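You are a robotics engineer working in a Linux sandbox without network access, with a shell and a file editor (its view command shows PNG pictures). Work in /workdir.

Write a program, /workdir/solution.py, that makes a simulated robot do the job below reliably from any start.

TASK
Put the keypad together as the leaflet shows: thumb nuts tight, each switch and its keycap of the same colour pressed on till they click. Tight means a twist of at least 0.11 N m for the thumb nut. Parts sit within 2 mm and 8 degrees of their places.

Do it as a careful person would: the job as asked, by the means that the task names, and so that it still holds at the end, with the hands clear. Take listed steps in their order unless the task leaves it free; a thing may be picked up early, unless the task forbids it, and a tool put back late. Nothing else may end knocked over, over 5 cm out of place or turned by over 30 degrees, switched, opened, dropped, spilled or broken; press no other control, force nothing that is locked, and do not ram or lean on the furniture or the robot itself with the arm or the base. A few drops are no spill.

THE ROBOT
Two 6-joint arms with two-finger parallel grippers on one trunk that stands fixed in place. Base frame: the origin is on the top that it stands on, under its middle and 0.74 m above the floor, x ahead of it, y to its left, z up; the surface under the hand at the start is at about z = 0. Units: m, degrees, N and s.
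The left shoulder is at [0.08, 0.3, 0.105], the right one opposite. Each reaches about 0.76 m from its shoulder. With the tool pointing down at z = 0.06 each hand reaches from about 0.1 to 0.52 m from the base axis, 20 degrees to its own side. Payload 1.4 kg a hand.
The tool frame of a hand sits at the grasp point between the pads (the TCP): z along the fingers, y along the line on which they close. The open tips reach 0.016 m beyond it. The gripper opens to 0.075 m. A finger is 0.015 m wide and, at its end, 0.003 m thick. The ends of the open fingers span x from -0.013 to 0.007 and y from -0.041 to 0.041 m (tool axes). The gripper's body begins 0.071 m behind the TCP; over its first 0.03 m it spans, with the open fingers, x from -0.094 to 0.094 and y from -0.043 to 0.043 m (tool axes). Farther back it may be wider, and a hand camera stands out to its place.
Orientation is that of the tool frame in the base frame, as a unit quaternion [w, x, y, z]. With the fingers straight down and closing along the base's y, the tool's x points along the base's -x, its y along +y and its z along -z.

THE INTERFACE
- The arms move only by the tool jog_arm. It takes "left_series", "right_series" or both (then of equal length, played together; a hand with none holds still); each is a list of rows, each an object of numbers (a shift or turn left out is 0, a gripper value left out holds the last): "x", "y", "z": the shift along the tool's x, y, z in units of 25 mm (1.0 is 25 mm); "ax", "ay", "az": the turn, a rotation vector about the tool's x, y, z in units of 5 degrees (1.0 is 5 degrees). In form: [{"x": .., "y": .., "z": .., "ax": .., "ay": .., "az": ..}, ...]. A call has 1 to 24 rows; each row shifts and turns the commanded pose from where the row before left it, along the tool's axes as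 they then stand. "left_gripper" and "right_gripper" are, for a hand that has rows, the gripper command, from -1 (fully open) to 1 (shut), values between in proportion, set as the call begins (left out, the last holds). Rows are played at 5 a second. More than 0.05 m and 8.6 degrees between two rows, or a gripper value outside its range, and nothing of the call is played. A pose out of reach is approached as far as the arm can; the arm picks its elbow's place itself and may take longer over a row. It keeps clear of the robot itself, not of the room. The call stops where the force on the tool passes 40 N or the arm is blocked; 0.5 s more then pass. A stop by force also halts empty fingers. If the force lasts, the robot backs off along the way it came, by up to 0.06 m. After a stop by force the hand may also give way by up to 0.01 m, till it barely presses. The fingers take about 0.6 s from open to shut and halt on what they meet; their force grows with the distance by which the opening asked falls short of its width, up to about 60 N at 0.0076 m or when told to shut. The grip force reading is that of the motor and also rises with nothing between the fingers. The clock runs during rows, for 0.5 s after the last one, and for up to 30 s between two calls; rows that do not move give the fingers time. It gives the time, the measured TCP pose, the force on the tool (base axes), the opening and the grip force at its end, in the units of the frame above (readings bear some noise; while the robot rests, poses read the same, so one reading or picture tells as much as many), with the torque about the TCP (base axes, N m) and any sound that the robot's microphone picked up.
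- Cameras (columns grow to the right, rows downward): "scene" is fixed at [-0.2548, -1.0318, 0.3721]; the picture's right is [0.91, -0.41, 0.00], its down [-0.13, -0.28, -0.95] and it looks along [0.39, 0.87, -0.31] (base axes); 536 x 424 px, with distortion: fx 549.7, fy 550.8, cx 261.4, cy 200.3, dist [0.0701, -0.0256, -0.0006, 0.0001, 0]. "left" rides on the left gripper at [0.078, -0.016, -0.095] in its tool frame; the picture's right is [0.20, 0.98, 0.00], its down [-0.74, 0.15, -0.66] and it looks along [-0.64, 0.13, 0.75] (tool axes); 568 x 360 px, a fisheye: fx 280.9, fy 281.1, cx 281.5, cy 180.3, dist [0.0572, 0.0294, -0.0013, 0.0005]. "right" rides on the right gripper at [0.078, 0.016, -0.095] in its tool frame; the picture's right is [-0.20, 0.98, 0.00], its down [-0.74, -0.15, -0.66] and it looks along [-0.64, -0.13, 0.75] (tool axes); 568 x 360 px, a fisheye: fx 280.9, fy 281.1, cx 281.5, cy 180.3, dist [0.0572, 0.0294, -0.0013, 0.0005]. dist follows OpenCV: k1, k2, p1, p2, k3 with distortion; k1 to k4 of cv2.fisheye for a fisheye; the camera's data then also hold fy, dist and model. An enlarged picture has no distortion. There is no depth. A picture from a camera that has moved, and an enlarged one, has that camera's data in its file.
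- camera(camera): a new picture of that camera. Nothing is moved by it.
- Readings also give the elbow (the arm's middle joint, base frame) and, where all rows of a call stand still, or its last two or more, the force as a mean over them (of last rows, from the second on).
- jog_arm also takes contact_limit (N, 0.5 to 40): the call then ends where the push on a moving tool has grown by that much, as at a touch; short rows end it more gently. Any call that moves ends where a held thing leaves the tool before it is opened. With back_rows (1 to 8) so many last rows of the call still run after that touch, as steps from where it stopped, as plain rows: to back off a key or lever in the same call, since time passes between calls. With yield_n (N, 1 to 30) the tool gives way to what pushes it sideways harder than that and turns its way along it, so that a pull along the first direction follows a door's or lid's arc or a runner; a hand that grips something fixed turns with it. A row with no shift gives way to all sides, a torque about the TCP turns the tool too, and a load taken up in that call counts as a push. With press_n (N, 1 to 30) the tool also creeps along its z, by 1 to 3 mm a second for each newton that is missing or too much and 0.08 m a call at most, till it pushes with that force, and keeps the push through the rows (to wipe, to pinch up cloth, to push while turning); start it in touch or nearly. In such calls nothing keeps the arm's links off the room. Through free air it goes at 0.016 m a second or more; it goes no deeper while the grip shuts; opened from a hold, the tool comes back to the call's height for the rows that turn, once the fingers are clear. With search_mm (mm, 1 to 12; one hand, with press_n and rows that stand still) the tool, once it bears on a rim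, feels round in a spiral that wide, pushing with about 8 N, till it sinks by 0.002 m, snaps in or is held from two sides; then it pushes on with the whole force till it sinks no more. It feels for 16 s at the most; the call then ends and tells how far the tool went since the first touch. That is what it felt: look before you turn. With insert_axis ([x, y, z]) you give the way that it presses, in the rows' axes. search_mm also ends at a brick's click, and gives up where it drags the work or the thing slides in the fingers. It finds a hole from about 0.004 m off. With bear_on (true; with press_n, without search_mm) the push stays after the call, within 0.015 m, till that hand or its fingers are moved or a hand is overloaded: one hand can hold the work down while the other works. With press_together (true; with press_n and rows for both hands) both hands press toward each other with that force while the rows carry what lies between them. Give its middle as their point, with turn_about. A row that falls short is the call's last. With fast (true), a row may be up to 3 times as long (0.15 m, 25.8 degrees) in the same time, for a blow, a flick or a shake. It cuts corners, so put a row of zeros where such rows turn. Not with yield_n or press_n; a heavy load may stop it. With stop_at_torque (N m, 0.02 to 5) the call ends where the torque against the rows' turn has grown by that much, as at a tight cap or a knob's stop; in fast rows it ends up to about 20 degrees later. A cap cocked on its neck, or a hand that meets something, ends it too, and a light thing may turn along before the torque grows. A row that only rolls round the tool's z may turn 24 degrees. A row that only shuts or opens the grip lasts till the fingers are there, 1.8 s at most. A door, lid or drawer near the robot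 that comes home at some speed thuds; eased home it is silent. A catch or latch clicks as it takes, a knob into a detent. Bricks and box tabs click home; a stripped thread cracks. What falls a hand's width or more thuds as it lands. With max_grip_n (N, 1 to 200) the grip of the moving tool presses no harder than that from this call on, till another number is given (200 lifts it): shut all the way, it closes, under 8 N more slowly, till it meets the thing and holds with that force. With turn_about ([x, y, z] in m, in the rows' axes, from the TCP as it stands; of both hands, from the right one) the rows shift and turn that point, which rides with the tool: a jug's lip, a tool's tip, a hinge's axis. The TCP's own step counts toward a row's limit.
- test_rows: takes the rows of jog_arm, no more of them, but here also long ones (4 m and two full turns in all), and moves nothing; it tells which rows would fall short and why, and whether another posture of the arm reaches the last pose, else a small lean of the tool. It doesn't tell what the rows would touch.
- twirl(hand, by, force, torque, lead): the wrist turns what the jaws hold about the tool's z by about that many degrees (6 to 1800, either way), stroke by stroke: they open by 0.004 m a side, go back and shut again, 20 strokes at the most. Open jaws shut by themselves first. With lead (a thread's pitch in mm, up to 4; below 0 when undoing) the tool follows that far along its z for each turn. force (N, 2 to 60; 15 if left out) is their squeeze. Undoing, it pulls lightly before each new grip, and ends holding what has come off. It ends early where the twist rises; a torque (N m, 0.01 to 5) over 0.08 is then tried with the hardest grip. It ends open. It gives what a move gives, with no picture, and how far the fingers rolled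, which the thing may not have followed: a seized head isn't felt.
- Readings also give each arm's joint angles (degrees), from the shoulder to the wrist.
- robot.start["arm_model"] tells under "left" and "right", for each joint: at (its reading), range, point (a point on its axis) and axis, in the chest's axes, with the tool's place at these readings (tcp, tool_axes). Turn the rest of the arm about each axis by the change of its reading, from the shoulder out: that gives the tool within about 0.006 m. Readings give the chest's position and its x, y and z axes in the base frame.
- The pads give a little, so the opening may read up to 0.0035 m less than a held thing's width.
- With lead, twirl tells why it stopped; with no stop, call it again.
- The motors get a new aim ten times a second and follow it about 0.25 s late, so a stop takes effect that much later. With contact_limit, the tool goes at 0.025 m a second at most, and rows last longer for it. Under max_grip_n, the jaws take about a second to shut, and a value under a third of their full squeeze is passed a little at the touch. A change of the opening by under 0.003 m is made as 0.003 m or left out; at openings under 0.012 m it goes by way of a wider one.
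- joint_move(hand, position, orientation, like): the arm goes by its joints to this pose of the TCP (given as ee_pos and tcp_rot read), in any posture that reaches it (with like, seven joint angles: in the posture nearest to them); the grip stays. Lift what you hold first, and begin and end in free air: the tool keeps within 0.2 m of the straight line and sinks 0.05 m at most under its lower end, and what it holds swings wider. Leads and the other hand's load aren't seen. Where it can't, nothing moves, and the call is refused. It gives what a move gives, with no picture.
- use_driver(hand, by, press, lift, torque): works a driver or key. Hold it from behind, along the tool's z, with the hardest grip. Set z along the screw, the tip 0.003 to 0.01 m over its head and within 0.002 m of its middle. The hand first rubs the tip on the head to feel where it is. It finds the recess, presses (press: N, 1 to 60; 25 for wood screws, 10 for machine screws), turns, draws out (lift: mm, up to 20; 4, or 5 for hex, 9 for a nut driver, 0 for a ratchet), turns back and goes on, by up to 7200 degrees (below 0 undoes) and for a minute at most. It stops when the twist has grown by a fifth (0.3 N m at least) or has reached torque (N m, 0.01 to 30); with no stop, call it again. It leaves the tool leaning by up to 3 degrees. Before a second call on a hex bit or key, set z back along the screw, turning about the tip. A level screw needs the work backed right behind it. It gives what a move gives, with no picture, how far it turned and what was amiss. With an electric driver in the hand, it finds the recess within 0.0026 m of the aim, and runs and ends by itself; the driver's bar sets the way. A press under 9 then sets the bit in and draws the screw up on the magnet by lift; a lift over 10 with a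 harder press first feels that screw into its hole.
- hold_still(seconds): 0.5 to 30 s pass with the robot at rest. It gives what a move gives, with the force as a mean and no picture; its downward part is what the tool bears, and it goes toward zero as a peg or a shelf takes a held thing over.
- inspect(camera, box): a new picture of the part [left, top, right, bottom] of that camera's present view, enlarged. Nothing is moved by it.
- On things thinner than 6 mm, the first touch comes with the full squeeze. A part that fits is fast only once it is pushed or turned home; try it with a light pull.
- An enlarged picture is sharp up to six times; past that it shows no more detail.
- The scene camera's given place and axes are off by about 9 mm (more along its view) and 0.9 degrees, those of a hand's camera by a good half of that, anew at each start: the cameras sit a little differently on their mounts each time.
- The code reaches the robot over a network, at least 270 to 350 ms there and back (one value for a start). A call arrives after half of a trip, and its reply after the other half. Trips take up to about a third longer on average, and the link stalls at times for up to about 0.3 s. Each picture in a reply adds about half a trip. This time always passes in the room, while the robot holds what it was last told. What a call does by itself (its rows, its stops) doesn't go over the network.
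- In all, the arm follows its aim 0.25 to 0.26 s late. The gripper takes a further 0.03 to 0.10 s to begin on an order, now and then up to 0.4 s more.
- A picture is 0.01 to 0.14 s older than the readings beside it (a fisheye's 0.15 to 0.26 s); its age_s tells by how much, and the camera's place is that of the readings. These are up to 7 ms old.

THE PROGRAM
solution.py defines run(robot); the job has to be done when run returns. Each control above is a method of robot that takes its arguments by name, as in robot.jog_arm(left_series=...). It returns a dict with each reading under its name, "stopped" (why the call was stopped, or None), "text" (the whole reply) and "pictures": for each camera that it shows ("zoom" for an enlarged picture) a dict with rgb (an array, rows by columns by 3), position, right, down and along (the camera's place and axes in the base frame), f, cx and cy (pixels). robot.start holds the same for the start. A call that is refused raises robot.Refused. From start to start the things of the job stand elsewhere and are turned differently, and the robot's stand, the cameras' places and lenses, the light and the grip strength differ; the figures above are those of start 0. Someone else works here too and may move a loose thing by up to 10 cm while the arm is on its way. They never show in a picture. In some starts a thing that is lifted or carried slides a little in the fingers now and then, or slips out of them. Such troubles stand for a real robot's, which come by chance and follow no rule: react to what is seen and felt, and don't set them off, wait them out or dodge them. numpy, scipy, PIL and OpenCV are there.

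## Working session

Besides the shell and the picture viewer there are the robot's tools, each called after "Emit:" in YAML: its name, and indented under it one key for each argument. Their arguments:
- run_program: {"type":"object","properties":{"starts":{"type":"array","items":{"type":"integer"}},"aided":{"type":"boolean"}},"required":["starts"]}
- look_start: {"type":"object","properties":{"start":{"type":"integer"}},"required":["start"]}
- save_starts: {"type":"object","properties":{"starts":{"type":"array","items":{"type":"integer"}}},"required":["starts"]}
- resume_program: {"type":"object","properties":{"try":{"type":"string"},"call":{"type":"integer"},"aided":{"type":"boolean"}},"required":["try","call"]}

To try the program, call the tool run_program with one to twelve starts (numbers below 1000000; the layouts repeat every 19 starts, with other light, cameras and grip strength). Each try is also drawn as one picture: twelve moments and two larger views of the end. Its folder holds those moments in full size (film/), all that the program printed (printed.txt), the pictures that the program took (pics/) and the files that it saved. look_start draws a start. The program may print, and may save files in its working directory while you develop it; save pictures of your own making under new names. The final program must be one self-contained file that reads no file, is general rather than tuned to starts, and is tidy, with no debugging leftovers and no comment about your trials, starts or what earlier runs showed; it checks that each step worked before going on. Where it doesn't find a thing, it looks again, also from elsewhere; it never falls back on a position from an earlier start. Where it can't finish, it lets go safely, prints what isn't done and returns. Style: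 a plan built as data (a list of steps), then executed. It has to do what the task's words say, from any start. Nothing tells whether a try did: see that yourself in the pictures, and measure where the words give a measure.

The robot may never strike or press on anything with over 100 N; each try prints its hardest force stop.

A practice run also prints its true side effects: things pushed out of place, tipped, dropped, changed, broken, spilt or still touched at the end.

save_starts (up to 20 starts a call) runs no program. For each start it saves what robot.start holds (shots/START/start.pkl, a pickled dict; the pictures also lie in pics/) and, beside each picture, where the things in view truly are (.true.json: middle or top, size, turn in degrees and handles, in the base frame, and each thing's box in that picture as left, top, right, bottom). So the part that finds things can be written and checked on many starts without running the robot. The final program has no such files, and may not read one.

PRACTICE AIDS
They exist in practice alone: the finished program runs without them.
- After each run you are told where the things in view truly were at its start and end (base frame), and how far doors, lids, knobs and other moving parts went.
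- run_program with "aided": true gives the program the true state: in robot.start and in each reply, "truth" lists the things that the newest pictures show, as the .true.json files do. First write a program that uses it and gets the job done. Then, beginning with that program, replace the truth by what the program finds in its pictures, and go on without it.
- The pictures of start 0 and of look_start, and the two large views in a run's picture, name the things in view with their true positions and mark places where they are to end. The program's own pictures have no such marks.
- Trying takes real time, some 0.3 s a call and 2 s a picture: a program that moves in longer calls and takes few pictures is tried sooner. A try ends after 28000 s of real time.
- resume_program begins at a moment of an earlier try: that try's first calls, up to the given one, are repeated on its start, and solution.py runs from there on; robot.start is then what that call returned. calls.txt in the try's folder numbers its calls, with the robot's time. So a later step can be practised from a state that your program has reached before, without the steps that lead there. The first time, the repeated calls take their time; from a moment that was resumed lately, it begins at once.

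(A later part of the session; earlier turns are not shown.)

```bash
        """The least move of the case after which all these steps are in reach: arm, grasp and pose, or None."""
        C, space = resting(self.case), self.space([self.case])
        steps = [step for step in steps if step.kind in LARGE or abs(step.x) > HOLES[-2]]
        steps.sort(key=lambda step: step.kind != "nut")
        best = self.hardship(steps, C, 3 * DETOUR), None
        if best[0] < DETOUR:
            return None
        outline = load_points(self.case.shape, np.eye(4))
        moves = itertools.product(*[np.arange(-0.09, 0.091, 0.015)] * 2, range(-60, 61, 12))
        for size, x, y, yaw in sorted((np.hypot(x, y) / 0.004 + abs(yaw) / 3, x, y, yaw) for x, y, yaw in moves):
            goal = shift(x, y) @ C @ turn(Z, yaw)
            if size + 5 < best[0] and space.clearance[cells(apply(goal, outline))].min() > 0.006:
                cost = size + self.hardship(steps, goal, best[0] - size)
                if cost < best[0]:
                    def onward(arm, grasp):
                        return space.cost(arm, [grasp.on(goal), raised(grasp.on(goal), 0.025)], HANDLING["case"].opening)
                    _, arm, grasp = self.best_grasp(space, C, itertools.product(self.arms, grasps("case")), onward)
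                    best = (cost, (arm, grasp, goal)) if arm else best
        return best[1]
E
cat > src/i_eyes.py <<'E'


# ---------------------------------------------------------------- keeping track of the things

NUDGES = ((0, 0), (3, 0), (-3, 0), (6, 0), (-6, 0), (0, 3), (0, -3))


@functools.lru_cache(None)
def faint(kind):
    """A part's shape as a piece of the keypad, where a small part's edges count for less."""
    shape = copy.copy(SHAPES[kind])
    if kind in SMALL:
        shape.weight, shape.cue = shape.weight / 4, np.full(len(shape.cue), "")
    return shape


def colour_of(view, kind, T):
    hue = hue_of(view, kind, T)
    return "brass" if kind == "nut" else min(COLOURS, key=lambda colour: abs(HUES[colour] - hue))


def refit(view, thing, T, hiders=(), shape=None):
    """Fit a thing that should be near T. The score is about 1 where it is there."""
    kind, shape, hiders = thing.kind, shape or thing.shape, view.hiders + list(hiders)
    if kind in SMALL:
        set_tint(view, thing.hue)
        starts = [shift(x * MM, y * MM) @ T for x, y in ((0, 0), (2, 2), (2, -2), (-2, 2), (-2, -2))]
        fit = best_fit(view, shape, starts, (2.5, 1.5, 0.8, 0.4), hiders)
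        fit.score = likeness(view, kind, fit)
        if fit.score < 0.88:
            other = recognise(view, thing.hue, apply(T, shape.middle), [kind], hiders)[1]
            fit = other if other.score > fit.score + 0.03 else fit
        if fit.score > 0.3 and colour_of(view, kind, fit.T) != thing.colour:
            fit.score = 0.0
    else:
        spreads, good = ((5 * MM,) * 3, (1.5, 1.5, 3)), 0.88 * USUAL_SCORE[kind]
        fit = best_fit(view, shape, [T @ shift(x * MM, y * MM) for x, y in NUDGES], (2.5, 1.5, 1, 0.5), hiders, spreads)
        if fit.score < good and angle(T[:3, 2], Z) < 10:
            starts = [fit.T, *match_long(view, kind, shape, T, 0.045, range(-12, 13, 3))]
            fit = best_fit(view, shape, starts, (4, 3, 2, 1, 0.5), hiders, spreads)
        fit.score *= min(1.0, fit.seen / 100) / USUAL_SCORE[kind]
    fit.T = thing.alike(fit.T, T)
    return fit


class Lookout:
    """Finds the things in the pictures of the hands' cameras."""

    def __init__(self, room, things):
        self.room, self.things, self.case = room, things, things[0]
        self.calibration, self.no_parts = Calibration(room.arms), []

    def model(self, thing, without=None):
        """A thing's shape; that of the case includes what has been put on it."""
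        parts = [part for part in self.things if part.site is not None and part is not without and thing is self.case]
        return joined([(thing.shape, np.eye(4)), *((faint(part.kind), part.site) for part in parts)])

    def note(self, thing, view, fit, learn=True):
        """Take a fit for the thing's place, and learn from it about the arm."""
        middle = apply(fit.T, thing.shape.middle)
        thing.seen(view, fit.T, moved=not thing.found or norm(middle - thing.middle) > 0.045)
        if thing.kind in LARGE:
            first = self.room.first_seen.setdefault(thing.kind, copy.copy(thing))
            height = 0.0 if thing is self.case else STAND if first.key is thing.key else None
            if first.key is thing.key:
                first.sighting = thing.sighting
        if learn and thing.kind in LARGE:
            self.calibration.add(view, fit, thing.shape.middle, thing.key, height is not None, height)
        elif learn:
            self.calibration.add(view, fit, thing.shape.middle, thing.key)

    def confirm(self, arm, thing, margin=0.02, learn=True):
        """Look closely where a thing should be, and tell whether it is there."""
        shape = self.model(thing)
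        view = arm.look(apply(thing.T, shape.corners), margin)
        fit = refit(view, thing, thing.T, shape=shape)
        if fit.score > 0.7:
            self.note(thing, view, fit, learn)
        return fit.score > 0.7

    def scan(self, arm):
        """Look from where the arm stands for whatever is missing."""
        view = arm.look()
        self.room.views.append(view)
        for thing in self.things:
            if thing.kind in LARGE and thing.site is None and thing is not arm.part:
                view.refresh()
                if not thing.found:
                    self._seek_long(view, thing)
                elif sum(sighting[0] is arm and sighting[-1] is not None for sighting in self.calibration.sightings) < 4:
                    index, _ = visible_edges(view, thing.shape, thing.T, view.hiders)
                    if thing.shape.weight[index].sum() > 480 and norm(thing.middle - view.eye[:3, 3]) < 0.42:
                        self.confirm(arm, thing, 0.03)
        accounted = []
        for hue, outline in blobs(view):
            view.refresh()
            self._seek_small(view, hue, view.on_level(outline.mean(0), 0.009), accounted)

    def _seek_long(self, view, thing):
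        kind, shape = thing.kind, self.model(thing)
        ahead = pose(p=view.on_level(view.size / 2, 0.0 if thing is self.case else STAND))
        starts = [T for T in match_long(view, kind, shape, ahead, 0.26, range(0, 180, 5))
                  if self.room.tall[cells(T[:3, 3])] < 0.15 or T[0, 3] < LEAFLETS_FROM]
        fit = best_fit(view, shape, starts, (6, 4, 2.5), view.hiders, ((0.03,) * 3, (5, 5, 10)))
        if fit.score > 0.52 and fit.seen > 300:
            view = view.arm.look(apply(fit.T, shape.corners), 0.015)
            starts = [fit.T @ turn(Z, yaw) @ shift(x * MM) for yaw in range(0, 360, SYMMETRY[kind] // 2)
                      for x in (0, -9.5, 9.5, -19, 19)]
            fit = best_fit(view, shape, starts, (5, 3, 2, 1, 0.5), view.hiders, ((0.03,) * 3, (5, 5, 10)))
            if fit.score > 0.72 * USUAL_SCORE[kind] and fit.seen > 300 and angle(fit.T[:3, 2], Z) < 20:
                self.note(thing, view, fit)

    def _seek_small(self, view, hue, place, accounted):
        """Make out a coloured patch, unless it is known or can't be a missing part."""
        alike = [thing for thing in self.things if thing.hue is not None and abs(thing.hue - hue) < 24]
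        known = [thing for thing in alike if thing.found and thing not in accounted
                 and norm(view.project(thing.middle) - view.project(place)) < 0.012 * view.scale(place)]
        accounted += known[:1]
        studs = [apply(self.case.T, (x * MM, 0, 0.02)) for x in STUDS if self.case.found and 25 < hue < 55]
        if (known or all(thing.found for thing in alike) or self.room.tall[cells(place)] > 0.15
                or any(norm(view.project(stud) - view.project(place)) < 0.015 * view.scale(place) for stud in studs)
                or sum(norm(place - other) < 0.02 for other in self.no_parts) > 1):
            return
        view = view.arm.look(place, 0.022)
        kind, fit = recognise(view, hue, place)
        if fit.score < 0.72:
            self.no_parts.append(place)
            return
        colour, middle = colour_of(view, kind, fit.T), apply(fit.T, SHAPES[kind].middle)
        loose = [thing for thing in self.things if (thing.kind, thing.colour) == (kind, colour)
                 and thing not in accounted and thing is not view.arm.part]
        same = [thing for thing in loose if thing.found and norm(thing.middle - middle) < 0.05]
        for thing in (same or [thing for thing in loose if not thing.found])[:1]:
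            accounted.append(thing)
            if thing.site is None:
                self.note(thing, view, fit)

    def check_grip(self, arm, view=None):
        """See how the held part lies in the fingers; in a given picture, if it still lies about as it did."""
        part = arm.part
        if view:
            view = view.empty_handed()
            if part.hue is not None:
                set_tint(view, part.hue)
            T = view.tool @ arm.grip
            fit = fit_shape([view], part.shape, T, (0.8, 0.4), view.hiders, (T, (0.3 * MM,) * 3, (0.3,) * 3))
            if fit.score > 0.85 * arm.grip_score:
                arm.grip = inv(view.tool) @ fit.T
                return
        view = arm.look(apply(arm.pose @ arm.grip, part.shape.corners), 0.008).empty_handed()
        shape = self.model(part)
        fit = refit(view, part, view.tool @ arm.grip, shape=shape)
        grip = inv(view.tool) @ fit.T
        if fit.score < 0.55 or np.abs(apply(grip, shape.middle)[1:] - PAD[1:]).max() > (0.05 if part.kind in LARGE else 0.016):
            raise Trouble(f"the {part} can't be made out in the fingers")
        arm.grip, arm.grip_score = grip, fit_shape([view], shape, fit.T, (0.4,), view.hiders).score

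    def sight(self, arm, part=None, afresh=True):
        """See where the case is, with a part on it left out, and how the held part lies."""
        shape, C = self.model(self.case, part), self.case.T
        view = arm.look(apply(C, shape.corners), 0.006)
        hiders = [(part.shape, part.T)] if part else []
        spreads = (3 * MM, 3 * MM, 1.5 * MM), (0.4, 0.4, 1)
        fit = fit_shape([view], shape, C, (2.5, 1.5, 1, 0.5), view.hiders + hiders, (C, *spreads))
        fit.score /= USUAL_SCORE["case"]
        if afresh or fit.score < 0.93 * self.case.score:
            fit = max(fit, refit(view, self.case, C, hiders, shape), key=lambda fit: fit.score)
        if fit.score < 0.62:
            self.case.found = False
            raise Trouble("the case isn't where it was")
        self.case.score = fit.score
        self.note(self.case, view, fit, learn=False)
        if arm.part:
            self.check_grip(arm, view)
        return view

    def locate_on_case(self, arm, part):
        """Where a part that was put on the case lies, in the case's frame; None if it doesn't show there."""
        view = self.sight(arm, part)
        fit = refit(view, part, part.T, [(self.model(self.case, part), self.case.T)])
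        return (inv(self.case.T) @ fit.T, view) if fit.score > 0.55 else (None, view)
E
cat > src/j_hands.py <<'E'


# ---------------------------------------------------------------- what the hands do

STATIONS = [(azimuth, radius, height, roll) for azimuth in range(-75, 121, 15) for roll in (-90, 0, 90)
            for radius, height in ((0.27, 0.15), (0.33, 0.11))]
LAG = 3.5
TWIST = 0.2
PITCH = 0.8


class Hands:
    """The things that the arms can do. Each raises Trouble where it finds that it didn't work."""

    def __init__(self, link, things):
        self.link, self.things, self.case = link, things, things[0]
        self.arms = [Arm(link, name) for name in ("left", "right")]
        self.room = Room(self.arms)
        self.planner, self.lookout = Planner(self.room, things), Lookout(self.room, things)

    # ---- getting about

    def go(self, arm, goal, space=None):
        """Go to a posture by a safe route."""
        load = load_points(arm.part.shape, arm.grip) if arm.part else None
        for route in itertools.islice((space or self.planner.space()).routes(arm, goal, arm.opening, load), 8):
            poses = arm.path(route)
            if arm.can_trace(poses):
                arm.trace(poses)
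                return
        raise Trouble(f"the {arm.name} arm finds no safe way")

    def park(self, arm):
        if np.abs(arm.q - arm.parking).max() > 8:
            self.go(arm, arm.parking)

    def travel(self, arm, T):
        """Bring the tool to a pose in free air, with the other arm out of the way."""
        self.park(next(other for other in self.arms if other is not arm))
        goal = arm.joints(T, 0)
        if goal is None:
            raise Trouble(f"a pose is out of the {arm.name} arm's reach")
        if np.any(np.greater(gap(arm.pose, T), (0.02, 10))):
            self.go(arm, goal)
        if gap(arm.pose, T)[0] > 0.05:
            raise Trouble(f"the {arm.name} arm didn't arrive")
        arm.move(T, rest=1)

    # ---- looking about

    def wake(self):
        """Draw the arms in, find how their cameras sit, and look over the whole table."""
        self.room.views += [HandView(arm.lens, arm) for arm in self.arms]
        self.room.chart(self.things)
        for arm in self.arms:
            for azimuth in (0, -25, -50):
                if not arm.mount_known:
                    self.travel(arm, arm.station(azimuth, 0.24, 0.14))
                    arm.parking = arm.q if azimuth == 0 else arm.parking
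                    arm.find_mount()
        self.search(self.things, whole=True)
        self.planner.margin = 0.009
        space = self.planner.space()
        for arm in self.arms:
            places = [arm.station(azimuth, 0.23, 0.14) for azimuth in (25, 10, 0, -15)]
            arm.parking = arm.joints(min(places, key=lambda T: round(space.cost(arm, [T], 0.04) / 2, 0)))

    def search(self, things, whole=False):
        """Look from place after place, first near where they were, till these things are found."""
        points = GROUND[::5, ::5]
        reach = np.min([np.linalg.norm(points - arm.chain.foot, axis=-1) for arm in self.arms], 0)
        worth = 1.0 * ((reach > 0.07) & (reach < 0.62) & (points[..., 0] > -0.04))
        for thing in things:
            if thing.sighting and not thing.found:
                worth *= 1 + 40 * np.exp(-0.5 * (np.linalg.norm(points - thing.middle, axis=-1) / 0.07) ** 2)
        stations = [(arm, T, arm.overlooks(T, points)) for arm in self.arms
                    for T in (arm.station(*station) for station in STATIONS)]
        self.lookout.no_parts.clear()
        for _ in range(36):
            missing = [thing for thing in things if not thing.found]
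            if not missing and not whole:
                break
            space, weight = self.planner.space(), worth * np.where(self.room.tall[::5, ::5] < 0.15, 1, 0.15)
            gains = [(weight * shown).sum() / (1 + norm(T[:3, 3] - arm.pose[:3, 3])) for arm, T, shown in stations]
            safe = (k for k in np.argsort(gains)[::-1] if space.cost(stations[k][0], [stations[k][1]], 0.02) < 8)
            best = next(safe, None)
            if best is None or (not missing and gains[best] < 110):
                break
            arm, T, shown = stations.pop(best)
            with contextlib.suppress(Trouble):
                if not arm.part and arm.opening > 0.016:
                    arm.open(0.013)
                self.travel(arm, T)
                self.lookout.scan(arm)
                worth *= 1 - 0.9 * shown
                self.room.chart(self.things)
        self.room.chart(self.things, afresh=True)

    def find(self, things):
        """Those of the things whose places are known, looking for them if none is."""
        if not any(thing.found for thing in things):
            self.search(things[:1])
        if not any(thing.found for thing in things):
            raise Trouble(f"the {things[0]} isn't to be found")
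        return [thing for thing in things if thing.found]

    # ---- picking up and putting down

    def approach(self, arm, thing, grasp):
        """Stand off from a thing and look at it; tell whether it lies as expected."""
        expected = grasp.on(resting(thing))
        self.travel(arm, expected @ shift(z=-STAND_OFF))
        arm.open(HANDLING[thing.kind].opening)
        thing.found = self.lookout.confirm(arm, thing)
        return thing.found and np.all(np.less(gap(expected, grasp.on(resting(thing))), (0.012, 12)))

    def pick(self, arm, thing, grasp):
        """Take a thing that the hand stands off from, and lift it."""
        handling = HANDLING[thing.kind]
        for back in (0.02, 0.007):
            expected = grasp.on(resting(thing))
            arm.settle(expected @ shift(z=-back), 1.5 * MM, 2)
            thing.found = self.lookout.confirm(arm, thing, 0.008, learn=False)
            if not thing.found or np.any(np.greater(gap(expected, grasp.on(resting(thing))), (0.008, 15))):
                raise Trouble(f"the {thing} isn't where it was")
        T = grasp.on(resting(thing))
        self.planner.failed.append((arm, T))
        arm.settle(T)
        grip = inv(arm.pose) @ thing.T
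        arm.shut(handling.squeeze)
        if not -6 < arm.opening / MM - handling.width < 4:
            raise Trouble(f"the fingers didn't close on the {thing}")
        arm.part, arm.grip = thing, shift(y=-apply(grip, thing.shape.middle)[1]) @ grip
        arm.rise(0.015 if thing is self.case else 0.028)
        self.lookout.check_grip(arm)
        self.planner.failed.pop()

    @staticmethod
    def miss(arm, goal):
        """How far the held part is to the side of a pose and how far over it, in mm."""
        ends = np.outer((-1, 0, 1), X) * 0.8 * arm.part.shape.corners[:, 0].max() * (arm.part.kind != "nut")
        off = (apply(arm.pose @ arm.grip, ends) - apply(goal, ends)) / MM
        return np.linalg.norm(off[:, :2], axis=1).max(), off[1, 2]

    def lower(self, arm, goal, lowest, lag=0.0):
        """Let the held part down toward a pose till something bears it. Gives how far the tool then lags (mm)."""
        tool = goal @ inv(arm.grip)
        sent = self.miss(arm, goal)[1] - lag
        while lowest < self.miss(arm, goal)[1] < sent + LAG:
            sent -= 1.5
            arm.move(raised(blend(arm.pose, at_height(tool, arm.pose[2, 3]), 0.5), -1.5 * MM))
        return self.miss(arm, goal)[1] - sent

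    def let_go(self, arm, lag=0.0):
        """Stop pushing, open and draw back."""
        if lag > 1:
            arm.move(raised(arm.pose, (lag - 1) * MM))
        if arm.part:
            arm.part.left_by(arm)
        arm.part = None
        arm.open(arm.opening + 0.012)
        arm.rise(0.03)

    def put_down(self, arm, P):
        T = P @ inv(arm.grip)
        self.travel(arm, raised(T, 0.02))
        arm.settle(raised(T, 0.006), 2 * MM, 2)
        self.let_go(arm, self.lower(arm, P, -8))

    # ---- working on the keypad

    def line_up(self, arm, site, height, within):
        """Hold the part this high (mm) over its site, by what the pictures show."""
        for look in range(5):
            for _ in range(3):
                arm.move(raised(self.case.T @ site, height * MM) @ inv(arm.grip), rest=1)
                aside, over = self.miss(arm, self.case.T @ site)
                if aside < within and abs(over - height) < 0.8:
                    break
            self.lookout.sight(arm, afresh=False)
            aside, over = self.miss(arm, self.case.T @ site)
            if aside < within * (1.2 + 0.1 * look) and abs(over - height) < 1.2:
                break

    def seat(self, arm, site):
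        """Bring the held part onto its site. Gives the tool's lag there, or None if the case or the grip changed."""
        part, handling, before = arm.part, HANDLING[arm.part.kind], self.case.T @ site @ inv(arm.grip)
        aside = shift(y=0.04 * np.sign(apply(inv(self.case.T), arm.chain.foot)[1]) * (part.kind == "plate"))
        self.travel(arm, raised(self.case.T @ aside @ site, (handling.hover + 12) * MM) @ inv(arm.grip))
        self.lookout.sight(arm)
        if np.any(np.greater(gap(before, self.case.T @ site @ inv(arm.grip)), (0.02, 8))):
            return None
        arm.move(raised(self.case.T @ site, (handling.hover + 4) * MM) @ inv(arm.grip))
        for _ in range(3):
            self.line_up(arm, site, handling.hover, 0.6 if part.kind in LARGE else 0.45)
            goal, lowest = self.case.T @ site, handling.rest - 2.5
            lag = self.lower(arm, goal, lowest)
            for radius in (1.2, 1.8, 2.4):
                height = self.miss(arm, goal)[1]
                arm.wiggle(radius * MM)
                lag = self.lower(arm, goal, lowest, lag - height + self.miss(arm, goal)[1])
                if self.miss(arm, goal)[1] < handling.rest + 1.6:
                    return lag
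            arm.move(raised(arm.pose, lag * MM))
        raise Trouble(f"the {part} doesn't go onto its seat")

    def press_home(self, arm, force):
        """Push down, then ease off."""
        arm.press(force, 10)
        arm.press(2, 12)

    def tap(self, arm, part, force):
        """Push a key down with the tips of the shut fingers."""
        top = raised(part.T, part.shape.corners[:, 2].max() - HANDLING[part.kind].tip * MM)
        options = list(itertools.product([arm], grasps(part.kind)))
        _, arm, grasp = self.planner.best_grasp(self.planner.space(), top, options, lambda _, grasp: abs(grasp.lean) / 4)
        if arm is None:
            raise Trouble(f"the {part} is out of reach")
        arm.shut(30)
        self.travel(arm, raised(top @ grasp.T, 0.015))
        self.lookout.sight(arm)
        arm.settle(raised(part.T, top[2, 3] - part.T[2, 3] + 0.004) @ grasp.T)
        self.press_home(arm, force)
        arm.rise(0.02)
        arm.open(HANDLING[part.kind].opening)

    def screw_down(self, arm, nut):
        """Turn a nut on its stud stroke by stroke, till it takes a twist well over the one asked."""
        _, first, last = self.planner.arc(self.planner.seating_space(), arm, nut.T)
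        seat, idle = HANDLING["nut"].seat * MM, [0.05]

        def way(*turns):
            return [arm.aim(nut.T @ Grasp("nut", t).T) for t in np.linspace(*turns, int(np.ptp(turns) / 8.1) + 2)]

        for stroke in range(int(3600 / (first - last))):
            if arm.opening > 0.022:
                if stroke % 4 == 1:
                    arm.play([STILL])
                    self.lookout.sight(arm, nut, afresh=False)
                arm.settle(nut.T @ Grasp("nut", first).T, tries=3)
            arm.shut(200)
            if not 0.012 < arm.opening < 0.021:
                raise Trouble("the fingers didn't close on the nut")
            stopped = arm.trace(way(first, last), may_stop=True, stop_at_torque=0.1)
            at = first - wrap(first - heading(-(inv(nut.T) @ arm.pose)[:3, 0]) - 90) - 90
            aimed = at
            while (stopped or arm.twist > np.median(idle) + 0.08) and arm.twist < np.median(idle) + TWIST and aimed > last - 30:
                arm.trace(way(first, first - 4)[:1] + [arm.aim(nut.T @ Grasp("nut", first - 4).T)])
                aimed -= 4
            tight = arm.twist >= np.median(idle) + TWIST
            idle += [arm.twist] * (not stopped and not tight)
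            nut.site = at_height(nut.site, max(nut.site[2, 3] - PITCH * MM * (first - at) / 360, seat))
            arm.open(HANDLING["nut"].opening)
            if tight:
                return
            arm.trace(way(first - wrap(first - heading(-(inv(nut.T) @ arm.pose)[:3, 0]) - 90) - 90, first))
        raise Trouble("the nut doesn't get tight")
E
cat > src/k_job.py <<'E'


# ---------------------------------------------------------------- the job

@dataclass(frozen=True)
class Step:
    """What is done to which part, and where along the case (mm)."""
    action: str
    kind: str
    colour: str = None
    x: float = 0.0

    def __str__(self):
        return " ".join(filter(None, (self.action, "the", self.colour, self.kind)))


PLAN = [Step("stand", "case"),
        Step("lay", "board"),
        Step("lay", "plate"),
        *(Step("tighten", "nut", "brass", x) for x in STUDS),
        *(Step("click", "switch", colour, x) for colour, x in zip(COLOURS, HOLES)),
        *(Step("click", "keycap", colour, x) for colour, x in zip(COLOURS, HOLES))]
TRIES = 8


class Job:
    """Carries out steps. An action goes on from whatever state a trouble has left."""

    def __init__(self, robot, plan):
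        self.plan, self.things = plan, [Thing(step.kind, step.colour) for step in plan]
        self.case, self.link = self.things[0], Link(robot)
        self.hands = Hands(self.link, self.things)
        self.planner, self.lookout = self.hands.planner, self.hands.lookout
        self.placed = {}

    def do(self, step):
        """Try a step till it has worked; tell whether it has."""
        for _ in range(TRIES):
            try:
                getattr(self, step.action)(step)
                return True
            except Trouble as trouble:
                print(f"{step}: {trouble}")
                self.recover()
        return False

    def recover(self):
        """Take stock of what the hands hold, and get them clear."""
        for arm in self.hands.arms:
            with contextlib.suppress(Trouble):
                arm.play([STILL] * 2)
                if arm.part and arm.opening < 0.003:
                    arm.part.left_by(arm)
                    arm.part.found, arm.part = False, None
                if not arm.part and arm.pose[2, 3] < 0.06:
                    self.hands.let_go(arm)
                elif arm.pose[2, 3] < 0.06:
                    arm.rise(0.02)

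    def stand(self, step):
        """Find everything, and see to it that the case stands where all of it can be worked on."""
        if not self.hands.room.views:
            self.hands.wake()
        self.hands.find([self.case])
        move = self.planner.case_move(self.plan[1:])
        if move:
            arm, grasp, goal = move
            if not self.hands.approach(arm, self.case, grasp):
                raise Trouble("the case isn't where it was")
            self.hands.pick(arm, self.case, grasp)
            self.hands.put_down(arm, goal)
            self.lookout.sight(arm)

    def fetch(self, step):
        """The arm that holds the step's part, after picking it up if need be."""
        for _ in range(6):
            for arm in self.hands.arms:
                if arm.part:
                    return arm
            loose = [thing for thing in self.things if (thing.kind, thing.colour) == (step.kind, step.colour)
                     and thing.site is None]
            thing, arm, grasp = self.planner.choose(step, self.hands.find(loose))
            if thing is None:
                for thing in loose:
                    thing.found = False
                raise Trouble("there is no way to take it")
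            if self.hands.approach(arm, thing, grasp):
                self.hands.pick(arm, thing, grasp)
        raise Trouble("it isn't where it was")

    def bring(self, step):
        """Get the step's part onto its seat, by way of other places if need be. Gives the tool's lag there."""
        for _ in range(6):
            self.hands.find([self.case])
            arm = self.fetch(step)
            cost, site = self.planner.ending(self.planner.seating_space(), arm, step, arm.grip, self.case.T)
            if site is None:
                self.hands.put_down(arm, self.planner.put_down_pose(arm, step))
                continue
            lag = self.hands.seat(arm, site)
            if lag is not None:
                part, arm.part = arm.part, None
                part.case, part.site = self.case, raised(site, HANDLING[step.kind].rest * MM)
                self.placed[step] = arm, part
                return lag
        raise Trouble("it can't be brought to its seat")

    def check(self, step, aside, tilt):
        """See that the step's part lies on its seat, and give its height over it (mm). Else it is loose again."""
        arm, part = self.placed[step]
        T, view = self.lookout.locate_on_case(arm, part)
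        if T is not None:
            off = (T[:3, 3] - site_of(step)[:3, 3]) / MM
            if norm(off[:2]) < aside and gap(T, part.site)[1] < tilt:
                return off[2]
        part.seen(view, part.T if T is None else self.case.T @ T, moved=True)
        part.site, part.found = None, T is not None
        del self.placed[step]
        raise Trouble("it doesn't lie on its seat")

    def lay(self, step):
        if step not in self.placed:
            lag = self.bring(step)
            self.hands.let_go(self.placed[step][0], lag)
        self.check(step, 1.3, 2.0)

    def tighten(self, step):
        if step not in self.placed:
            self.bring(step)
        arm, nut = self.placed[step]
        self.hands.screw_down(arm, nut)
        self.hands.let_go(arm)
        nut.site = at_height(nut.site, site_of(step)[2, 3])
        if self.check(step, 2.0, 8.0) > 1.8:
            raise Trouble("it is tight but not down")

    def click(self, step):
        snaps = self.link.snaps
        if step not in self.placed:
            self.bring(step)
            arm = self.placed[step][0]
            arm.shut(200)
            self.hands.press_home(arm, 30)
            self.hands.let_go(arm)
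        arm, part = self.placed[step]
        for force in (30, 35):
            height = self.check(step, 2.0, 8.0)
            if self.link.snaps > snaps:
                break
            self.hands.tap(arm, part, force)
        if self.link.snaps == snaps:
            raise Trouble("it hasn't clicked")
        part.site = at_height(part.site, site_of(step)[2, 3])

    def withdraw(self):
        """Put down whatever is held and take the hands away."""
        for arm in self.hands.arms:
            with contextlib.suppress(Trouble):
                self.hands.park(arm)


def run(robot):
    job = Job(robot, PLAN)
    undone = list(itertools.dropwhile(job.do, PLAN))
    job.withdraw()
    print("Not done: " + ", ".join(map(str, undone)) if undone else "The keypad is put together.")
E
python - <<'E'
import re
def sub(f,a,b,n=1):
    s=open(f).read(); assert a in s,(f,a); open(f,'w').write(s.replace(a,b) if n==0 else s.replace(a,b,n))
sub('src/a_geom.py','import copy\n','import contextlib\nimport copy\n')
f='src/e_arm.py'
sub(f,'''        self.arm, self.read, self.q, self.jaws = arm, arm.read, arm.q, jaws(round(arm.opening / MM))
''','''        self.arm, self.read, self.q, self.carried = arm, arm.read, arm.q, arm.carried()
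''')
sub(f,'''        self.eye, self.hiders = self.tool @ self.arm.mount, [(self.jaws, self.tool)]
''','''        self.eye, self.hiders = self.tool @ self.arm.mount, [(shape, self.tool @ T) for shape, T in self.carried]

    def empty_handed(self):
        """The same view with the fingers alone taken to hide things."""
        view = copy.copy(self)
        view.hiders, view.cues = self.hiders[:1], {}
        return view
''')
sub(f,'''        self.lens = {key: value for key, value in start["pictures"][name].items() if key != "rgb"}
        self.size = np.array(start["pictures"][name]["rgb"].shape[1::-1])
''','''        self.lens = start["pictures"][name]
''')
sub(f,'''        self.part = self.grip = None
''','''        self.part, self.grip, self.grip_score = None, None, 0.0
''')
sub(f,'''        pixels = camera.project(points).clip(0, self.size)
''','''        pixels = camera.project(points).clip(0, camera.size)
''')
sub(f,'self.size[1] // 2','camera.size[1] // 2'); sub(f,'self.size - half','camera.size - half')
sub(f,'''        for _ in range(tries):
            self.move(T, rest=1)
            distance, degrees = gap(self.pose, T)
            if distance < within and degrees < within / MM:
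                break
''','''        owed = np.zeros(3)
        for count in range(tries):
            self.move(T, rest=1)
            distance, degrees = gap(self.pose, T)
            owed += (T - self.pose)[:3, 3] * (count > 0)
            if (distance < within and degrees < within / MM) or norm(owed) > 4 * MM:
                break
''')
sub(f,'''    def look(self, points=None''','''    def carried(self):
        """The shapes that ride with the tool, each with its pose in the tool frame."""
        return [(jaws(round(self.opening / MM)), np.eye(4))] + ([(self.part.shape, self.grip)] if self.part else [])

    def overlooks(self, T, points):
        """How well these points of the table would show from a tool pose, from 0 to 1."""
        camera = self.camera(T)
        pixels = camera.project(points)
        clear = cv2.remap(np.uint8(~self.blind_spot), np.float32(pixels), None, cv2.INTER_NEAREST)
        distance = np.linalg.norm(points - camera.eye[:3, 3], axis=-1)
        return clear * camera.inside(pixels, 18) * np.clip((0.56 - distance) / 0.18, 0, 1)

    def look(self, points=None''')
sub(f,'''        self.mount_known, self.parking = False, self.q
''','''        self.mount_known, self.parking = False, self.q
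        self.blind_spot = cover(self.camera(), [(jaws(13), self.pose)], 14)
''')
f='src/f_find.py'
sub(f,'their hues, places and outlines','their hues and outlines')
sub(f,'''            if distance < 0.62 and 9 <''','''            if view.inside(outline, 6).all() and distance < 0.6 and 9 <''')
sub(f,', place, outline))',', outline))')
sub(f,'def likeness(view, kind, fit, hiders):','def likeness(view, kind, fit):')
sub(f,'& ~cover(view, hiders)\n    shown','& ~cover(view, view.hiders)\n    shown')
sub(f,'likeness(view, kind, fit, hiders) /','likeness(view, kind, fit) /')
sub(f,'''    hiders, scale, pixel = view.hiders + list(hiders), view.scale''','''    hiders, scale, pixel = hiders or view.hiders, view.scale''')
sub('src/g_room.py','''        self.found, self.score, self.looks = False, 0.0, 0''','''        self.found, self.score = False, 0.0''')
sub('src/g_room.py','self.key, self.looks = object(), 0','self.key = object()')
sub('src/g_room.py','''        for thing in things:
            least[''','''        for thing in (thing for thing in things if thing.found):
            least[''')
E
cat > trace.py <<'E'
"""dev: tracing hooks around lib"""
import lib,builtins,time,os,pickle,traceback
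from lib import *
from lib import _f
T0=time.time()
def log(*a,**k):
    with open('log.txt','a') as f: builtins.print(*a,**k,file=f)
lib.print=lambda *a: (log('PRINT',*a),builtins.print(*a))
class D: n=0; depth=0; truth={}; k=0; job=None; pics=True
_call=Link.call
def call(s,control,**k):
    r=_call(s,control,**k); D.n+=1
    for t in r.get('truth') or []:
        D.truth[t['name']]=t
    extra=[l for l in r['text'].split('\n') if not l.startswith(('t:','left_','right_','chest','left joints','right joints','truth')) and 'its own' not in l and 'stops so far' not in l]
    if control=='test_rows': extra=[l for l in extra if 'fall short' in l]
    if extra or r['stopped']: log('  '*D.depth+'[%d %s]'%(D.n,control),r['stopped'],[e[:160] for e in extra])
    s.readings.pop('pictures',None); s.readings.pop('truth',None)
    return r
Link.call=call
Link.__getstate__=lambda s:{k:v for k,v in s.__dict__.items() if k!='robot'}
def brief(x):
    if isinstance(x,Arm): return x.name[0].upper()
    if isinstance(x,np.ndarray) and x.shape==(4,4): return '<%.0f %.0f %.0f h%.0f t%.0f>'%(*(x[:3,3]*1e3),heading(x[:3,0]),min(angle(x[:3,2],Z),angle(x[:3,2],-Z)))
    if isinstance(x,Grasp): return 'g(%d,%d,%d)'%(x.yaw,x.lean,x.offset)
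    if isinstance(x,(float,np.floating)): return '%.3g'%x
    if isinstance(x,(list,tuple)): return '['+' '.join(map(brief,x[:4]))+']'
    if isinstance(x,(View,Space)): return '.'
    return str(x)[:60]
def hook(cls,name,after=None,quiet=False):
    f=cls.__dict__[name]; static=isinstance(f,staticmethod); f=f.__func__ if static else f
    def g(*a,**k):
        t=time.process_time(); head='%s(%s)'%(name,' '.join(map(brief,a[0 if static or cls is Arm else 1:])))
        if not quiet: log('  '*D.depth+'%d %s'%(D.n,head))
        D.depth+=1
        try: r=f(*a,**k)
        except Trouble as e: log('  '*D.depth+'!!',name,e); raise
        finally: D.depth-=1
        t=time.process_time()-t
        if quiet: log('  '*D.depth+'%d %s'%(D.n,head),'->',brief(r),after(r,*a) if after else '','cpu %.1f'%t if t>1.5 else '')
        elif after: log('  '*D.depth+'  =',after(r,*a))
        return r
    setattr(cls,name,staticmethod(g) if static else g)
def save(view,items,tag):
    os.makedirs('dbg',exist_ok=True); im=None
    for sh,T,hid in items: im=draw(view,sh,T,hid,im)
    if im is None: im=np.uint8(255*(view.rgb[:,:,::-1]/255.)**0.7)
    cv2.imwrite(f'dbg/{D.n:04d}_{tag}.jpg',im,[1,90])
_refit=lib.refit
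def refit(view,thing,T,hiders=(),shape=None):
    f=_refit(view,thing,T,hiders,shape); tag=str(thing).replace(' ','_')
    save(view,[(shape or thing.shape,f.T,view.hiders+list(hiders))],tag)
    log('  '*D.depth+'%d refit %s %.2f n%.0f d'%(D.n,thing,f.score,f.seen),six(inv(T)@f.T).round(1))
    if f.score<0.8: dump(view,(thing.kind,thing.colour,T,list(hiders),shape),tag)
    return f
def dump(view,data,tag):
    v=View({'f':1,'cx':0,'cy':0},None); v.__dict__.update({k:x for k,x in view.__dict__.items() if k not in('arm','_channels','colours','cues','ground')})
    pickle.dump((v,data),open(f'dbg/{D.n:04d}_{tag}.pkl','wb'))
lib.refit=refit
_rec=lib.recognise
def recognise(view,hue,near,kinds=SMALL,hiders=()):
    k,f=_rec(view,hue,near,kinds,hiders)
    if len(kinds)>1:
        save(view,[(SHAPES[k],f.T,view.hiders)] if k else [],'rec'); log('  '*D.depth+'%d rec hue %.0f'%(D.n,hue),(near*1e3).round(),k,'%.2f'%f.score,brief(f.T),'tilt %.0f'%angle(f.T[:3,2],Z))
    return k,f
lib.recognise=recognise
def fr(a): r=a.link.readings; return 'F%s w%.1f'%(r[a.name+'_ft_force'],a.opening/MM)
hook(Arm,'find_mount',lambda r,a:(a.mount_known,six(a.stated_mount@inv(a.mount))),True)
hook(Arm,'shut',lambda r,a,*_:fr(a),True); hook(Arm,'press',lambda r,a,*_:(fr(a),'z %.1f'%(a.pose[2,3]/MM)),True)
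hook(Arm,'open',lambda r,a,*_:fr(a)+' tw %.2f'%a.twist,True)
hook(Arm,'settle',lambda r,a,T,*_:six(inv(T)@a.pose).round(1),True)
for n in('choose','put_down_pose','case_move'): hook(Planner,n,None,True)
hook(Lookout,'note',lambda r,s,t,*_:brief(t.T),True)
hook(Lookout,'check_grip',lambda r,s,a,*_:(six(inv(a.grip)).round(1),round(a.grip_score,2)),True)
hook(Lookout,'sight',lambda r,s,a,*_:(save(r,[(s.model(s.case),s.case.T,r.hiders)]+([(a.part.shape,r.tool@a.grip,r.hiders[:1])] if a.part else []),'sight'),'%.2f'%s.case.score)[1],True)
hook(Lookout,'locate_on_case',lambda r,s,a,p:None if r[0] is None else six(inv(p.site)@r[0]).round(1),True)
hook(Lookout,'scan',lambda r,s,a:(save(s.room.views[-1],[],'scan'),[str(t) for t in s.things if not t.found].__len__(),a.errors[3:6].round(1))[1:])
for n in('travel','park'): hook(Hands,n,None,True) if n=='travel' else None
for n in('search','approach','pick','put_down','seat','tap','screw_down'): hook(Hands,n)
hook(Hands,'line_up',lambda r,s,a,site,*_:np.round(s.miss(a,s.case.T@site),2))
hook(Hands,'lower',lambda r,s,a,g,*_:(np.round(s.miss(a,g),2),fr(a)),True)
_trace=Arm.trace
def tr(s,poses,rest=0,**o):
    r=_trace(s,poses,rest,**o)
    if 'stop_at_torque' in o or (s.opening<0.02 and s.opening>0.014 and not s.part and len(poses)==2 and s.pose[2,3]<0.06): log('  '*D.depth+'twist %.2f'%s.twist,fr(s))
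    return r
Arm.trace=tr
def chart_picture(job,name):
    r=job.hands.room; sp=job.planner.space(); im=np.zeros(CELLS+(3,),np.uint8)
    im[r.bare]=(60,120,60); im[r.floor>0]=(130,170,190); im[sp.low>0.009]=(255,255,255); im[r.tall>0]=(0,0,160); im[r.tall>0.06]=(0,100,200); im[r.tall>5]=(80,40,40)
    cv2.imwrite(name,im[::-1,::-1])
_do=Job.do
def do(s,step):
    k=s.plan.index(step); D.job=s
    if k:
        for v in s.hands.room.views: v._channels={}
        if k in(1,3,5,11): pickle.dump((s,D.n),open(f'step{k}.pkl','wb'))
    log('=== STEP',k,step,'call',D.n,'t %.0f real %.0f'%(s.link.readings['t'],time.time()-T0))
    r=_do(s,step)
    if k==0: chart_picture(s,'chart.png'); log([(str(t),brief(t.T)) if t.found else (str(t),None) for t in s.things])
    return r
Job.do=do
def run(robot,last=99,resume=None):
    try:
        if resume:
            job,D.n=pickle.load(open(resume,'rb')); job.link.robot=robot; first=int(resume.split('step')[-1][:-4])
        else: job,first=Job(robot,PLAN),0
        undone=list(itertools.dropwhile(job.do,job.plan[first:last])); job.withdraw(); log('UNDONE',len(undone),'call',D.n,'real %.0f'%(time.time()-T0)); builtins.print('undone',len(undone))
    except Exception: log(traceback.format_exc()); builtins.print(traceback.format_exc()[-300:])
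E
cat > dv.sh <<'E'
#!/bin/bash
# usage: dv.sh LAST [RESUME]
cat > /workdir/solution.py <<F
import sys; sys.path.insert(0,'/workdir')
import trace as _t
def run(robot): _t.run(robot,$1,${2:-None})
F
sed -i 's/import trace as/import tracing as/' /workdir/solution.py
E
mv trace.py tracing.py; chmod +x dv.sh; ./dv.sh 1; cat > t19.py <<'E'
from tracing import *
class R:
    start=pickle.load(open('shots/0/start.pkl','rb'))
    class Refused(Exception): pass
j=Job(R,PLAN); h=j.hands
h.room.views += [HandView(arm.lens, arm) for arm in h.arms]; h.room.chart(j.things); chart_picture(j,'v/a.png')
sp=j.planner.space()
for a in h.arms:
    g=a.joints(a.station(0,0.24,0.14)); print(sp.risk(a,a.q,0.075),sp.risk(a,g,0.075)); t=time.time(); print(next(sp.routes(a,g,0.075)),time.time()-t)
    print([(s[0],s[3],round(sp.cost(a,[a.station(*s)],0.02),1)) for s in STATIONS[::2] if sp.cost(a,[a.station(*s)],0.02)<99])
E
python t19.py
```

```text
0.0 0.0
[array([ 0.01,  4.41, 96.82, 80.66, 89.99,  0.  ])] 0.03554797172546387
[(-75, -90, np.float64(9.5)), (-75, 0, np.float64(2.4)), (-75, 90, np.float64(10.6)), (-60, -90, np.float64(2.9)), (-60, 0, np.float64(2.5)), (-60, 90, np.float64(2.9)), (-45, -90, np.float64(2.9)), (-45, 0, np.float64(2.5)), (-45, 90, np.float64(2.9)), (-30, -90, np.float64(2.9)), (-30, 0, np.float64(2.5)), (-30, 90, np.float64(2.9)), (-15, -90, np.float64(2.9)), (-15, 0, np.float64(2.5)), (-15, 90, np.float64(2.9)), (0, 0, np.float64(2.4))]
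0.44999999999999996 0.0
[array([ 0.01,  4.4 , 96.88, 80.62, 90.  ,  0.01])] 0.035372018814086914
[(-75, -90, np.float64(9.5)), (-75, 0, np.float64(2.4)), (-75, 90, np.float64(10.6)), (-60, -90, np.float64(2.9)), (-60, 0, np.float64(2.4)), (-60, 90, np.float64(2.8)), (-45, -90, np.float64(2.9)), (-45, 0, np.float64(2.4)), (-45, 90, np.float64(2.8)), (-30, -90, np.float64(2.9)), (-30, 0, np.float64(2.4)), (-30, 90, np.float64(2.8)), (-15, -90, np.float64(2.9)), (-15, 0, np.float64(2.4)), (-15, 90, np.float64(2.8)), (0, -90, np.float64(2.9)), (0, 0, np.float64(2.4)), (0, 90, np.float64(2.9)), (15, -90, np.float64(2.8)), (15, 0, np.float64(2.4)), (15, 90, np.float64(2.9)), (30, -90, np.float64(2.8)), (30, 0, np.float64(2.4)), (30, 90, np.float64(2.9)), (45, -90, np.float64(2.8)), (45, 0, np.float64(2.4)), (45, 90, np.float64(2.9)), (60, -90, np.float64(2.8)), (60, 0, np.float64(2.4)), (60, 90, np.float64(2.9)), (75, -90, np.float64(2.8)), (75, 0, np.float64(2.4)), (75, 90, np.float64(2.9)), (90, -90, np.float64(2.8)), (90, 0, np.float64(2.4)), (90, 90, np.float64(2.9)), (105, -90, np.float64(2.9)), (105, 0, np.float64(2.4)), (105, 90, np.float64(2.9)), (120, -90, np.float64(2.9)), (120, 0, np.float64(2.4)), (120, 90, np.float64(2.9))]
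```

Emit:
run_program:
  starts: [0,2,4,15]
  aided: true

```text
start 0: the program ran to its end; ended at 100 s after 89 calls; force stops 0; side effects: none; picture: runs/029_start0/film.png
truly, at the start (base frame, m): keypad case middle [0.333, -0.187, 0.015], turned -72.0 degrees; circuit board middle [0.352, 0.06, 0.013], turned -90.0 degrees; switch plate middle [0.334, -0.424, 0.016], turned -90.0 degrees; thumb nut middle [0.151, 0.158, 0.012], turned -114.0 degrees; thumb nut middle [0.402, -0.426, 0.006], turned -81.0 degrees; red switch middle [0.107, 0.104, 0.008], turned -6.0 degrees; orange switch middle [0.205, -0.154, 0.008], turned 74.0 degrees; yellow switch middle [0.323, 0.15, 0.014], turned 28.0 degrees; green switch middle [0.307, -0.037, 0.014], turned 131.0 degrees; blue switch middle [0.038, -0.102, 0.008], turned -143.0 degrees; purple switch middle [0.437, 0.056, 0.008], turned 127.0 degrees; red keycap middle [0.286, -0.471, 0.012], turned 30.0 degrees; orange keycap middle [0.226, -0.254, 0.006], turned -160.0 degrees; yellow keycap middle [0.143, -0.448, 0.012], turned 45.0 degrees; green keycap middle [0.088, -0.445, 0.006], turned -156.0 degrees; blue keycap middle [0.245, -0.206, 0.006], turned 35.0 degrees
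truly, at the end (base frame, m): keypad case middle [0.333, -0.187, 0.015], turned -72.0 degrees; circuit board middle [0.352, 0.06, 0.013], turned -90.0 degrees; switch plate middle [0.334, -0.424, 0.016], turned -90.0 degrees; thumb nut middle [0.151, 0.158, 0.012], turned -114.0 degrees; thumb nut middle [0.402, -0.426, 0.006], turned -81.0 degrees; red switch middle [0.107, 0.104, 0.008], turned -6.0 degrees; orange switch middle [0.205, -0.154, 0.008], turned 74.0 degrees; yellow switch middle [0.323, 0.15, 0.014], turned 28.0 degrees; green switch middle [0.307, -0.037, 0.014], turned 131.0 degrees; blue switch middle [0.038, -0.102, 0.008], turned -143.0 degrees; purple switch middle [0.437, 0.056, 0.008], turned 127.0 degrees; red keycap middle [0.286, -0.471, 0.012], turned 30.0 degrees; orange keycap middle [0.226, -0.254, 0.006], turned -160.0 degrees; yellow keycap middle [0.143, -0.448, 0.012], turned 45.0 degrees; green keycap middle [0.088, -0.445, 0.006], turned -156.0 degrees; blue keycap middle [0.245, -0.206, 0.006], turned 35.0 degrees
undone 0

start 2: the program ran to its end; ended at 147 s after 118 calls; force stops 0; side effects: none; picture: runs/029_start2/film.png
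truly, at the start (base frame, m): keypad case middle [0.3, 0.07, 0.015], turned -90.0 degrees; circuit board middle [0.397, 0.344, 0.013], turned -95.0 degrees; switch plate middle [0.347, -0.177, 0.016], turned -92.0 degrees; thumb nut middle [0.249, 0.201, 0.006], turned -30.0 degrees; thumb nut middle [0.364, -0.013, 0.006], turned -152.0 degrees; orange switch middle [0.449, 0.172, 0.008], turned -173.0 degrees; yellow switch middle [0.159, 0.279, 0.006], turned -13.0 degrees; green switch middle [0.39, 0.436, 0.014], turned -4.0 degrees; blue switch middle [0.29, 0.214, 0.008], turned -134.0 degrees; purple switch middle [0.107, 0.112, 0.008], turned -5.0 degrees; red keycap middle [0.432, -0.024, 0.006], turned 157.0 degrees; orange keycap middle [0.338, -0.312, 0.006], turned 57.0 degrees; yellow keycap middle [0.244, 0.037, 0.006], turned -173.0 degrees; green keycap middle [0.202, -0.254, 0.012], turned -58.0 degrees; blue keycap middle [0.132, -0.122, 0.01], turned 120.0 degrees; purple keycap middle [0.166, -0.017, 0.006], turned 84.0 degrees
truly, at the end (base frame, m): keypad case middle [0.3, 0.07, 0.015], turned -90.0 degrees; circuit board middle [0.397, 0.344, 0.013], turned -95.0 degrees; switch plate middle [0.347, -0.177, 0.016], turned -92.0 degrees; thumb nut middle [0.249, 0.201, 0.006], turned -30.0 degrees; thumb nut middle [0.364, -0.013, 0.006], turned -152.0 degrees; red switch middle [0.119, 0.365, 0.008], turned -171.0 degrees; orange switch middle [0.449, 0.172, 0.008], turned -173.0 degrees; yellow switch middle [0.159, 0.279, 0.006], turned -13.0 degrees; green switch middle [0.39, 0.436, 0.014], turned -4.0 degrees; blue switch middle [0.29, 0.214, 0.008], turned -134.0 degrees; purple switch middle [0.107, 0.112, 0.008], turned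 -5.0 degrees; red keycap middle [0.432, -0.024, 0.006], turned 157.0 degrees; orange keycap middle [0.338, -0.312, 0.006], turned 57.0 degrees; yellow keycap middle [0.244, 0.037, 0.006], turned -173.0 degrees; green keycap middle [0.202, -0.254, 0.012], turned -58.0 degrees; blue keycap middle [0.132, -0.122, 0.01], turned 120.0 degrees
undone 0

start 4: the program ran to its end; ended at 193 s after 147 calls; force stops 0; side effects: none; picture: runs/029_start4/film.png
truly, at the start (base frame, m): keypad case middle [0.426, 0.211, 0.015], turned 78.0 degrees; circuit board middle [0.472, 0.452, 0.013], turned -87.0 degrees; switch plate middle [0.443, -0.019, 0.016], turned -92.0 degrees; thumb nut middle [0.181, 0.2, 0.006], turned -67.0 degrees; thumb nut middle [0.146, 0.146, 0.006], turned 122.0 degrees; red switch middle [0.393, 0.494, 0.014], turned 145.0 degrees; yellow switch middle [0.41, 0.539, 0.014], turned -4.0 degrees; blue switch middle [0.306, 0.593, 0.008], turned -9.0 degrees; purple switch middle [0.406, 0.331, 0.006], turned -78.0 degrees; red keycap middle [0.059, 0.059, 0.006], turned 50.0 degrees; orange keycap middle [0.259, 0.154, 0.006], turned 146.0 degrees; yellow keycap middle [0.57, -0.033, 0.006], turned 125.0 degrees; green keycap middle [0.353, 0.071, 0.012], turned 49.0 degrees; blue keycap middle [0.519, -0.099, 0.006], turned 164.0 degrees; purple keycap middle [0.182, 0.279, 0.006], turned 1.0 degrees; cell middle [0.37, -0.34, 0.015], turned -90.0 degrees
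truly, at the end (base frame, m): keypad case middle [0.426, 0.211, 0.015], turned 78.0 degrees; circuit board middle [0.472, 0.452, 0.013], turned -87.0 degrees; switch plate middle [0.443, -0.019, 0.016], turned -92.0 degrees; thumb nut middle [0.181, 0.2, 0.006], turned -67.0 degrees; thumb nut middle [0.146, 0.146, 0.006], turned 122.0 degrees; red switch middle [0.393, 0.494, 0.014], turned 145.0 degrees; orange switch middle [0.181, 0.537, 0.008], turned 125.0 degrees; yellow switch middle [0.41, 0.539, 0.014], turned -4.0 degrees; green switch middle [0.119, 0.467, 0.008], turned -103.0 degrees; purple switch middle [0.406, 0.331, 0.006], turned -78.0 degrees; red keycap middle [0.059, 0.059, 0.006], turned 50.0 degrees; orange keycap middle [0.259, 0.154, 0.006], turned 146.0 degrees; yellow keycap middle [0.57, -0.033, 0.006], turned 125.0 degrees; green keycap middle [0.353, 0.071, 0.012], turned 49.0 degrees; blue keycap middle [0.519, -0.099, 0.006], turned 164.0 degrees; purple keycap middle [0.182, 0.279, 0.006], turned 1.0 degrees
undone 0

start 15: the program ran to its end; ended at 153 s after 126 calls; force stops 0; side effects: none; picture: runs/029_start15/film.png
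truly, at the start (base frame, m): keypad case middle [0.108, 0.077, 0.015], turned 100.0 degrees; circuit board middle [0.402, 0.26, 0.013], turned -90.0 degrees; switch plate middle [0.395, -0.203, 0.016], turned -89.0 degrees; thumb nut middle [0.225, 0.176, 0.012], turned 99.0 degrees; thumb nut middle [0.363, 0.08, 0.006], turned 120.0 degrees; red switch middle [0.453, 0.334, 0.008], turned -114.0 degrees; orange switch middle [0.272, 0.279, 0.014], turned 51.0 degrees; yellow switch middle [0.503, 0.289, 0.008], turned -48.0 degrees; green switch middle [0.26, 0.359, 0.014], turned -144.0 degrees; blue switch middle [0.372, 0.379, 0.007], turned 67.0 degrees; purple switch middle [0.136, 0.23, 0.008], turned 53.0 degrees; red keycap middle [0.434, -0.25, 0.012], turned 9.0 degrees; orange keycap middle [0.338, 0.025, 0.006], turned 83.0 degrees; yellow keycap middle [0.307, -0.39, 0.006], turned 64.0 degrees; green keycap middle [0.218, -0.063, 0.006], turned 163.0 degrees; blue keycap middle [0.113, -0.12, 0.006], turned 92.0 degrees
truly, at the end (base frame, m): keypad case middle [0.108, 0.077, 0.015], turned 100.0 degrees; circuit board middle [0.402, 0.26, 0.013], turned -90.0 degrees; switch plate middle [0.395, -0.203, 0.016], turned -89.0 degrees; thumb nut middle [0.225, 0.176, 0.012], turned 99.0 degrees; thumb nut middle [0.363, 0.08, 0.006], turned 120.0 degrees; red switch middle [0.453, 0.334, 0.008], turned -114.0 degrees; orange switch middle [0.272, 0.279, 0.014], turned 51.0 degrees; yellow switch middle [0.503, 0.289, 0.008], turned -48.0 degrees; green switch middle [0.26, 0.359, 0.014], turned -144.0 degrees; blue switch middle [0.372, 0.379, 0.007], turned 67.0 degrees; purple switch middle [0.136, 0.23, 0.008], turned 53.0 degrees; red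 keycap middle [0.434, -0.25, 0.012], turned 9.0 degrees; orange keycap middle [0.338, 0.025, 0.006], turned 83.0 degrees; yellow keycap middle [0.307, -0.39, 0.006], turned 64.0 degrees; green keycap middle [0.218, -0.063, 0.006], turned 163.0 degrees; blue keycap middle [0.113, -0.12, 0.006], turned 92.0 degrees
undone 0
```

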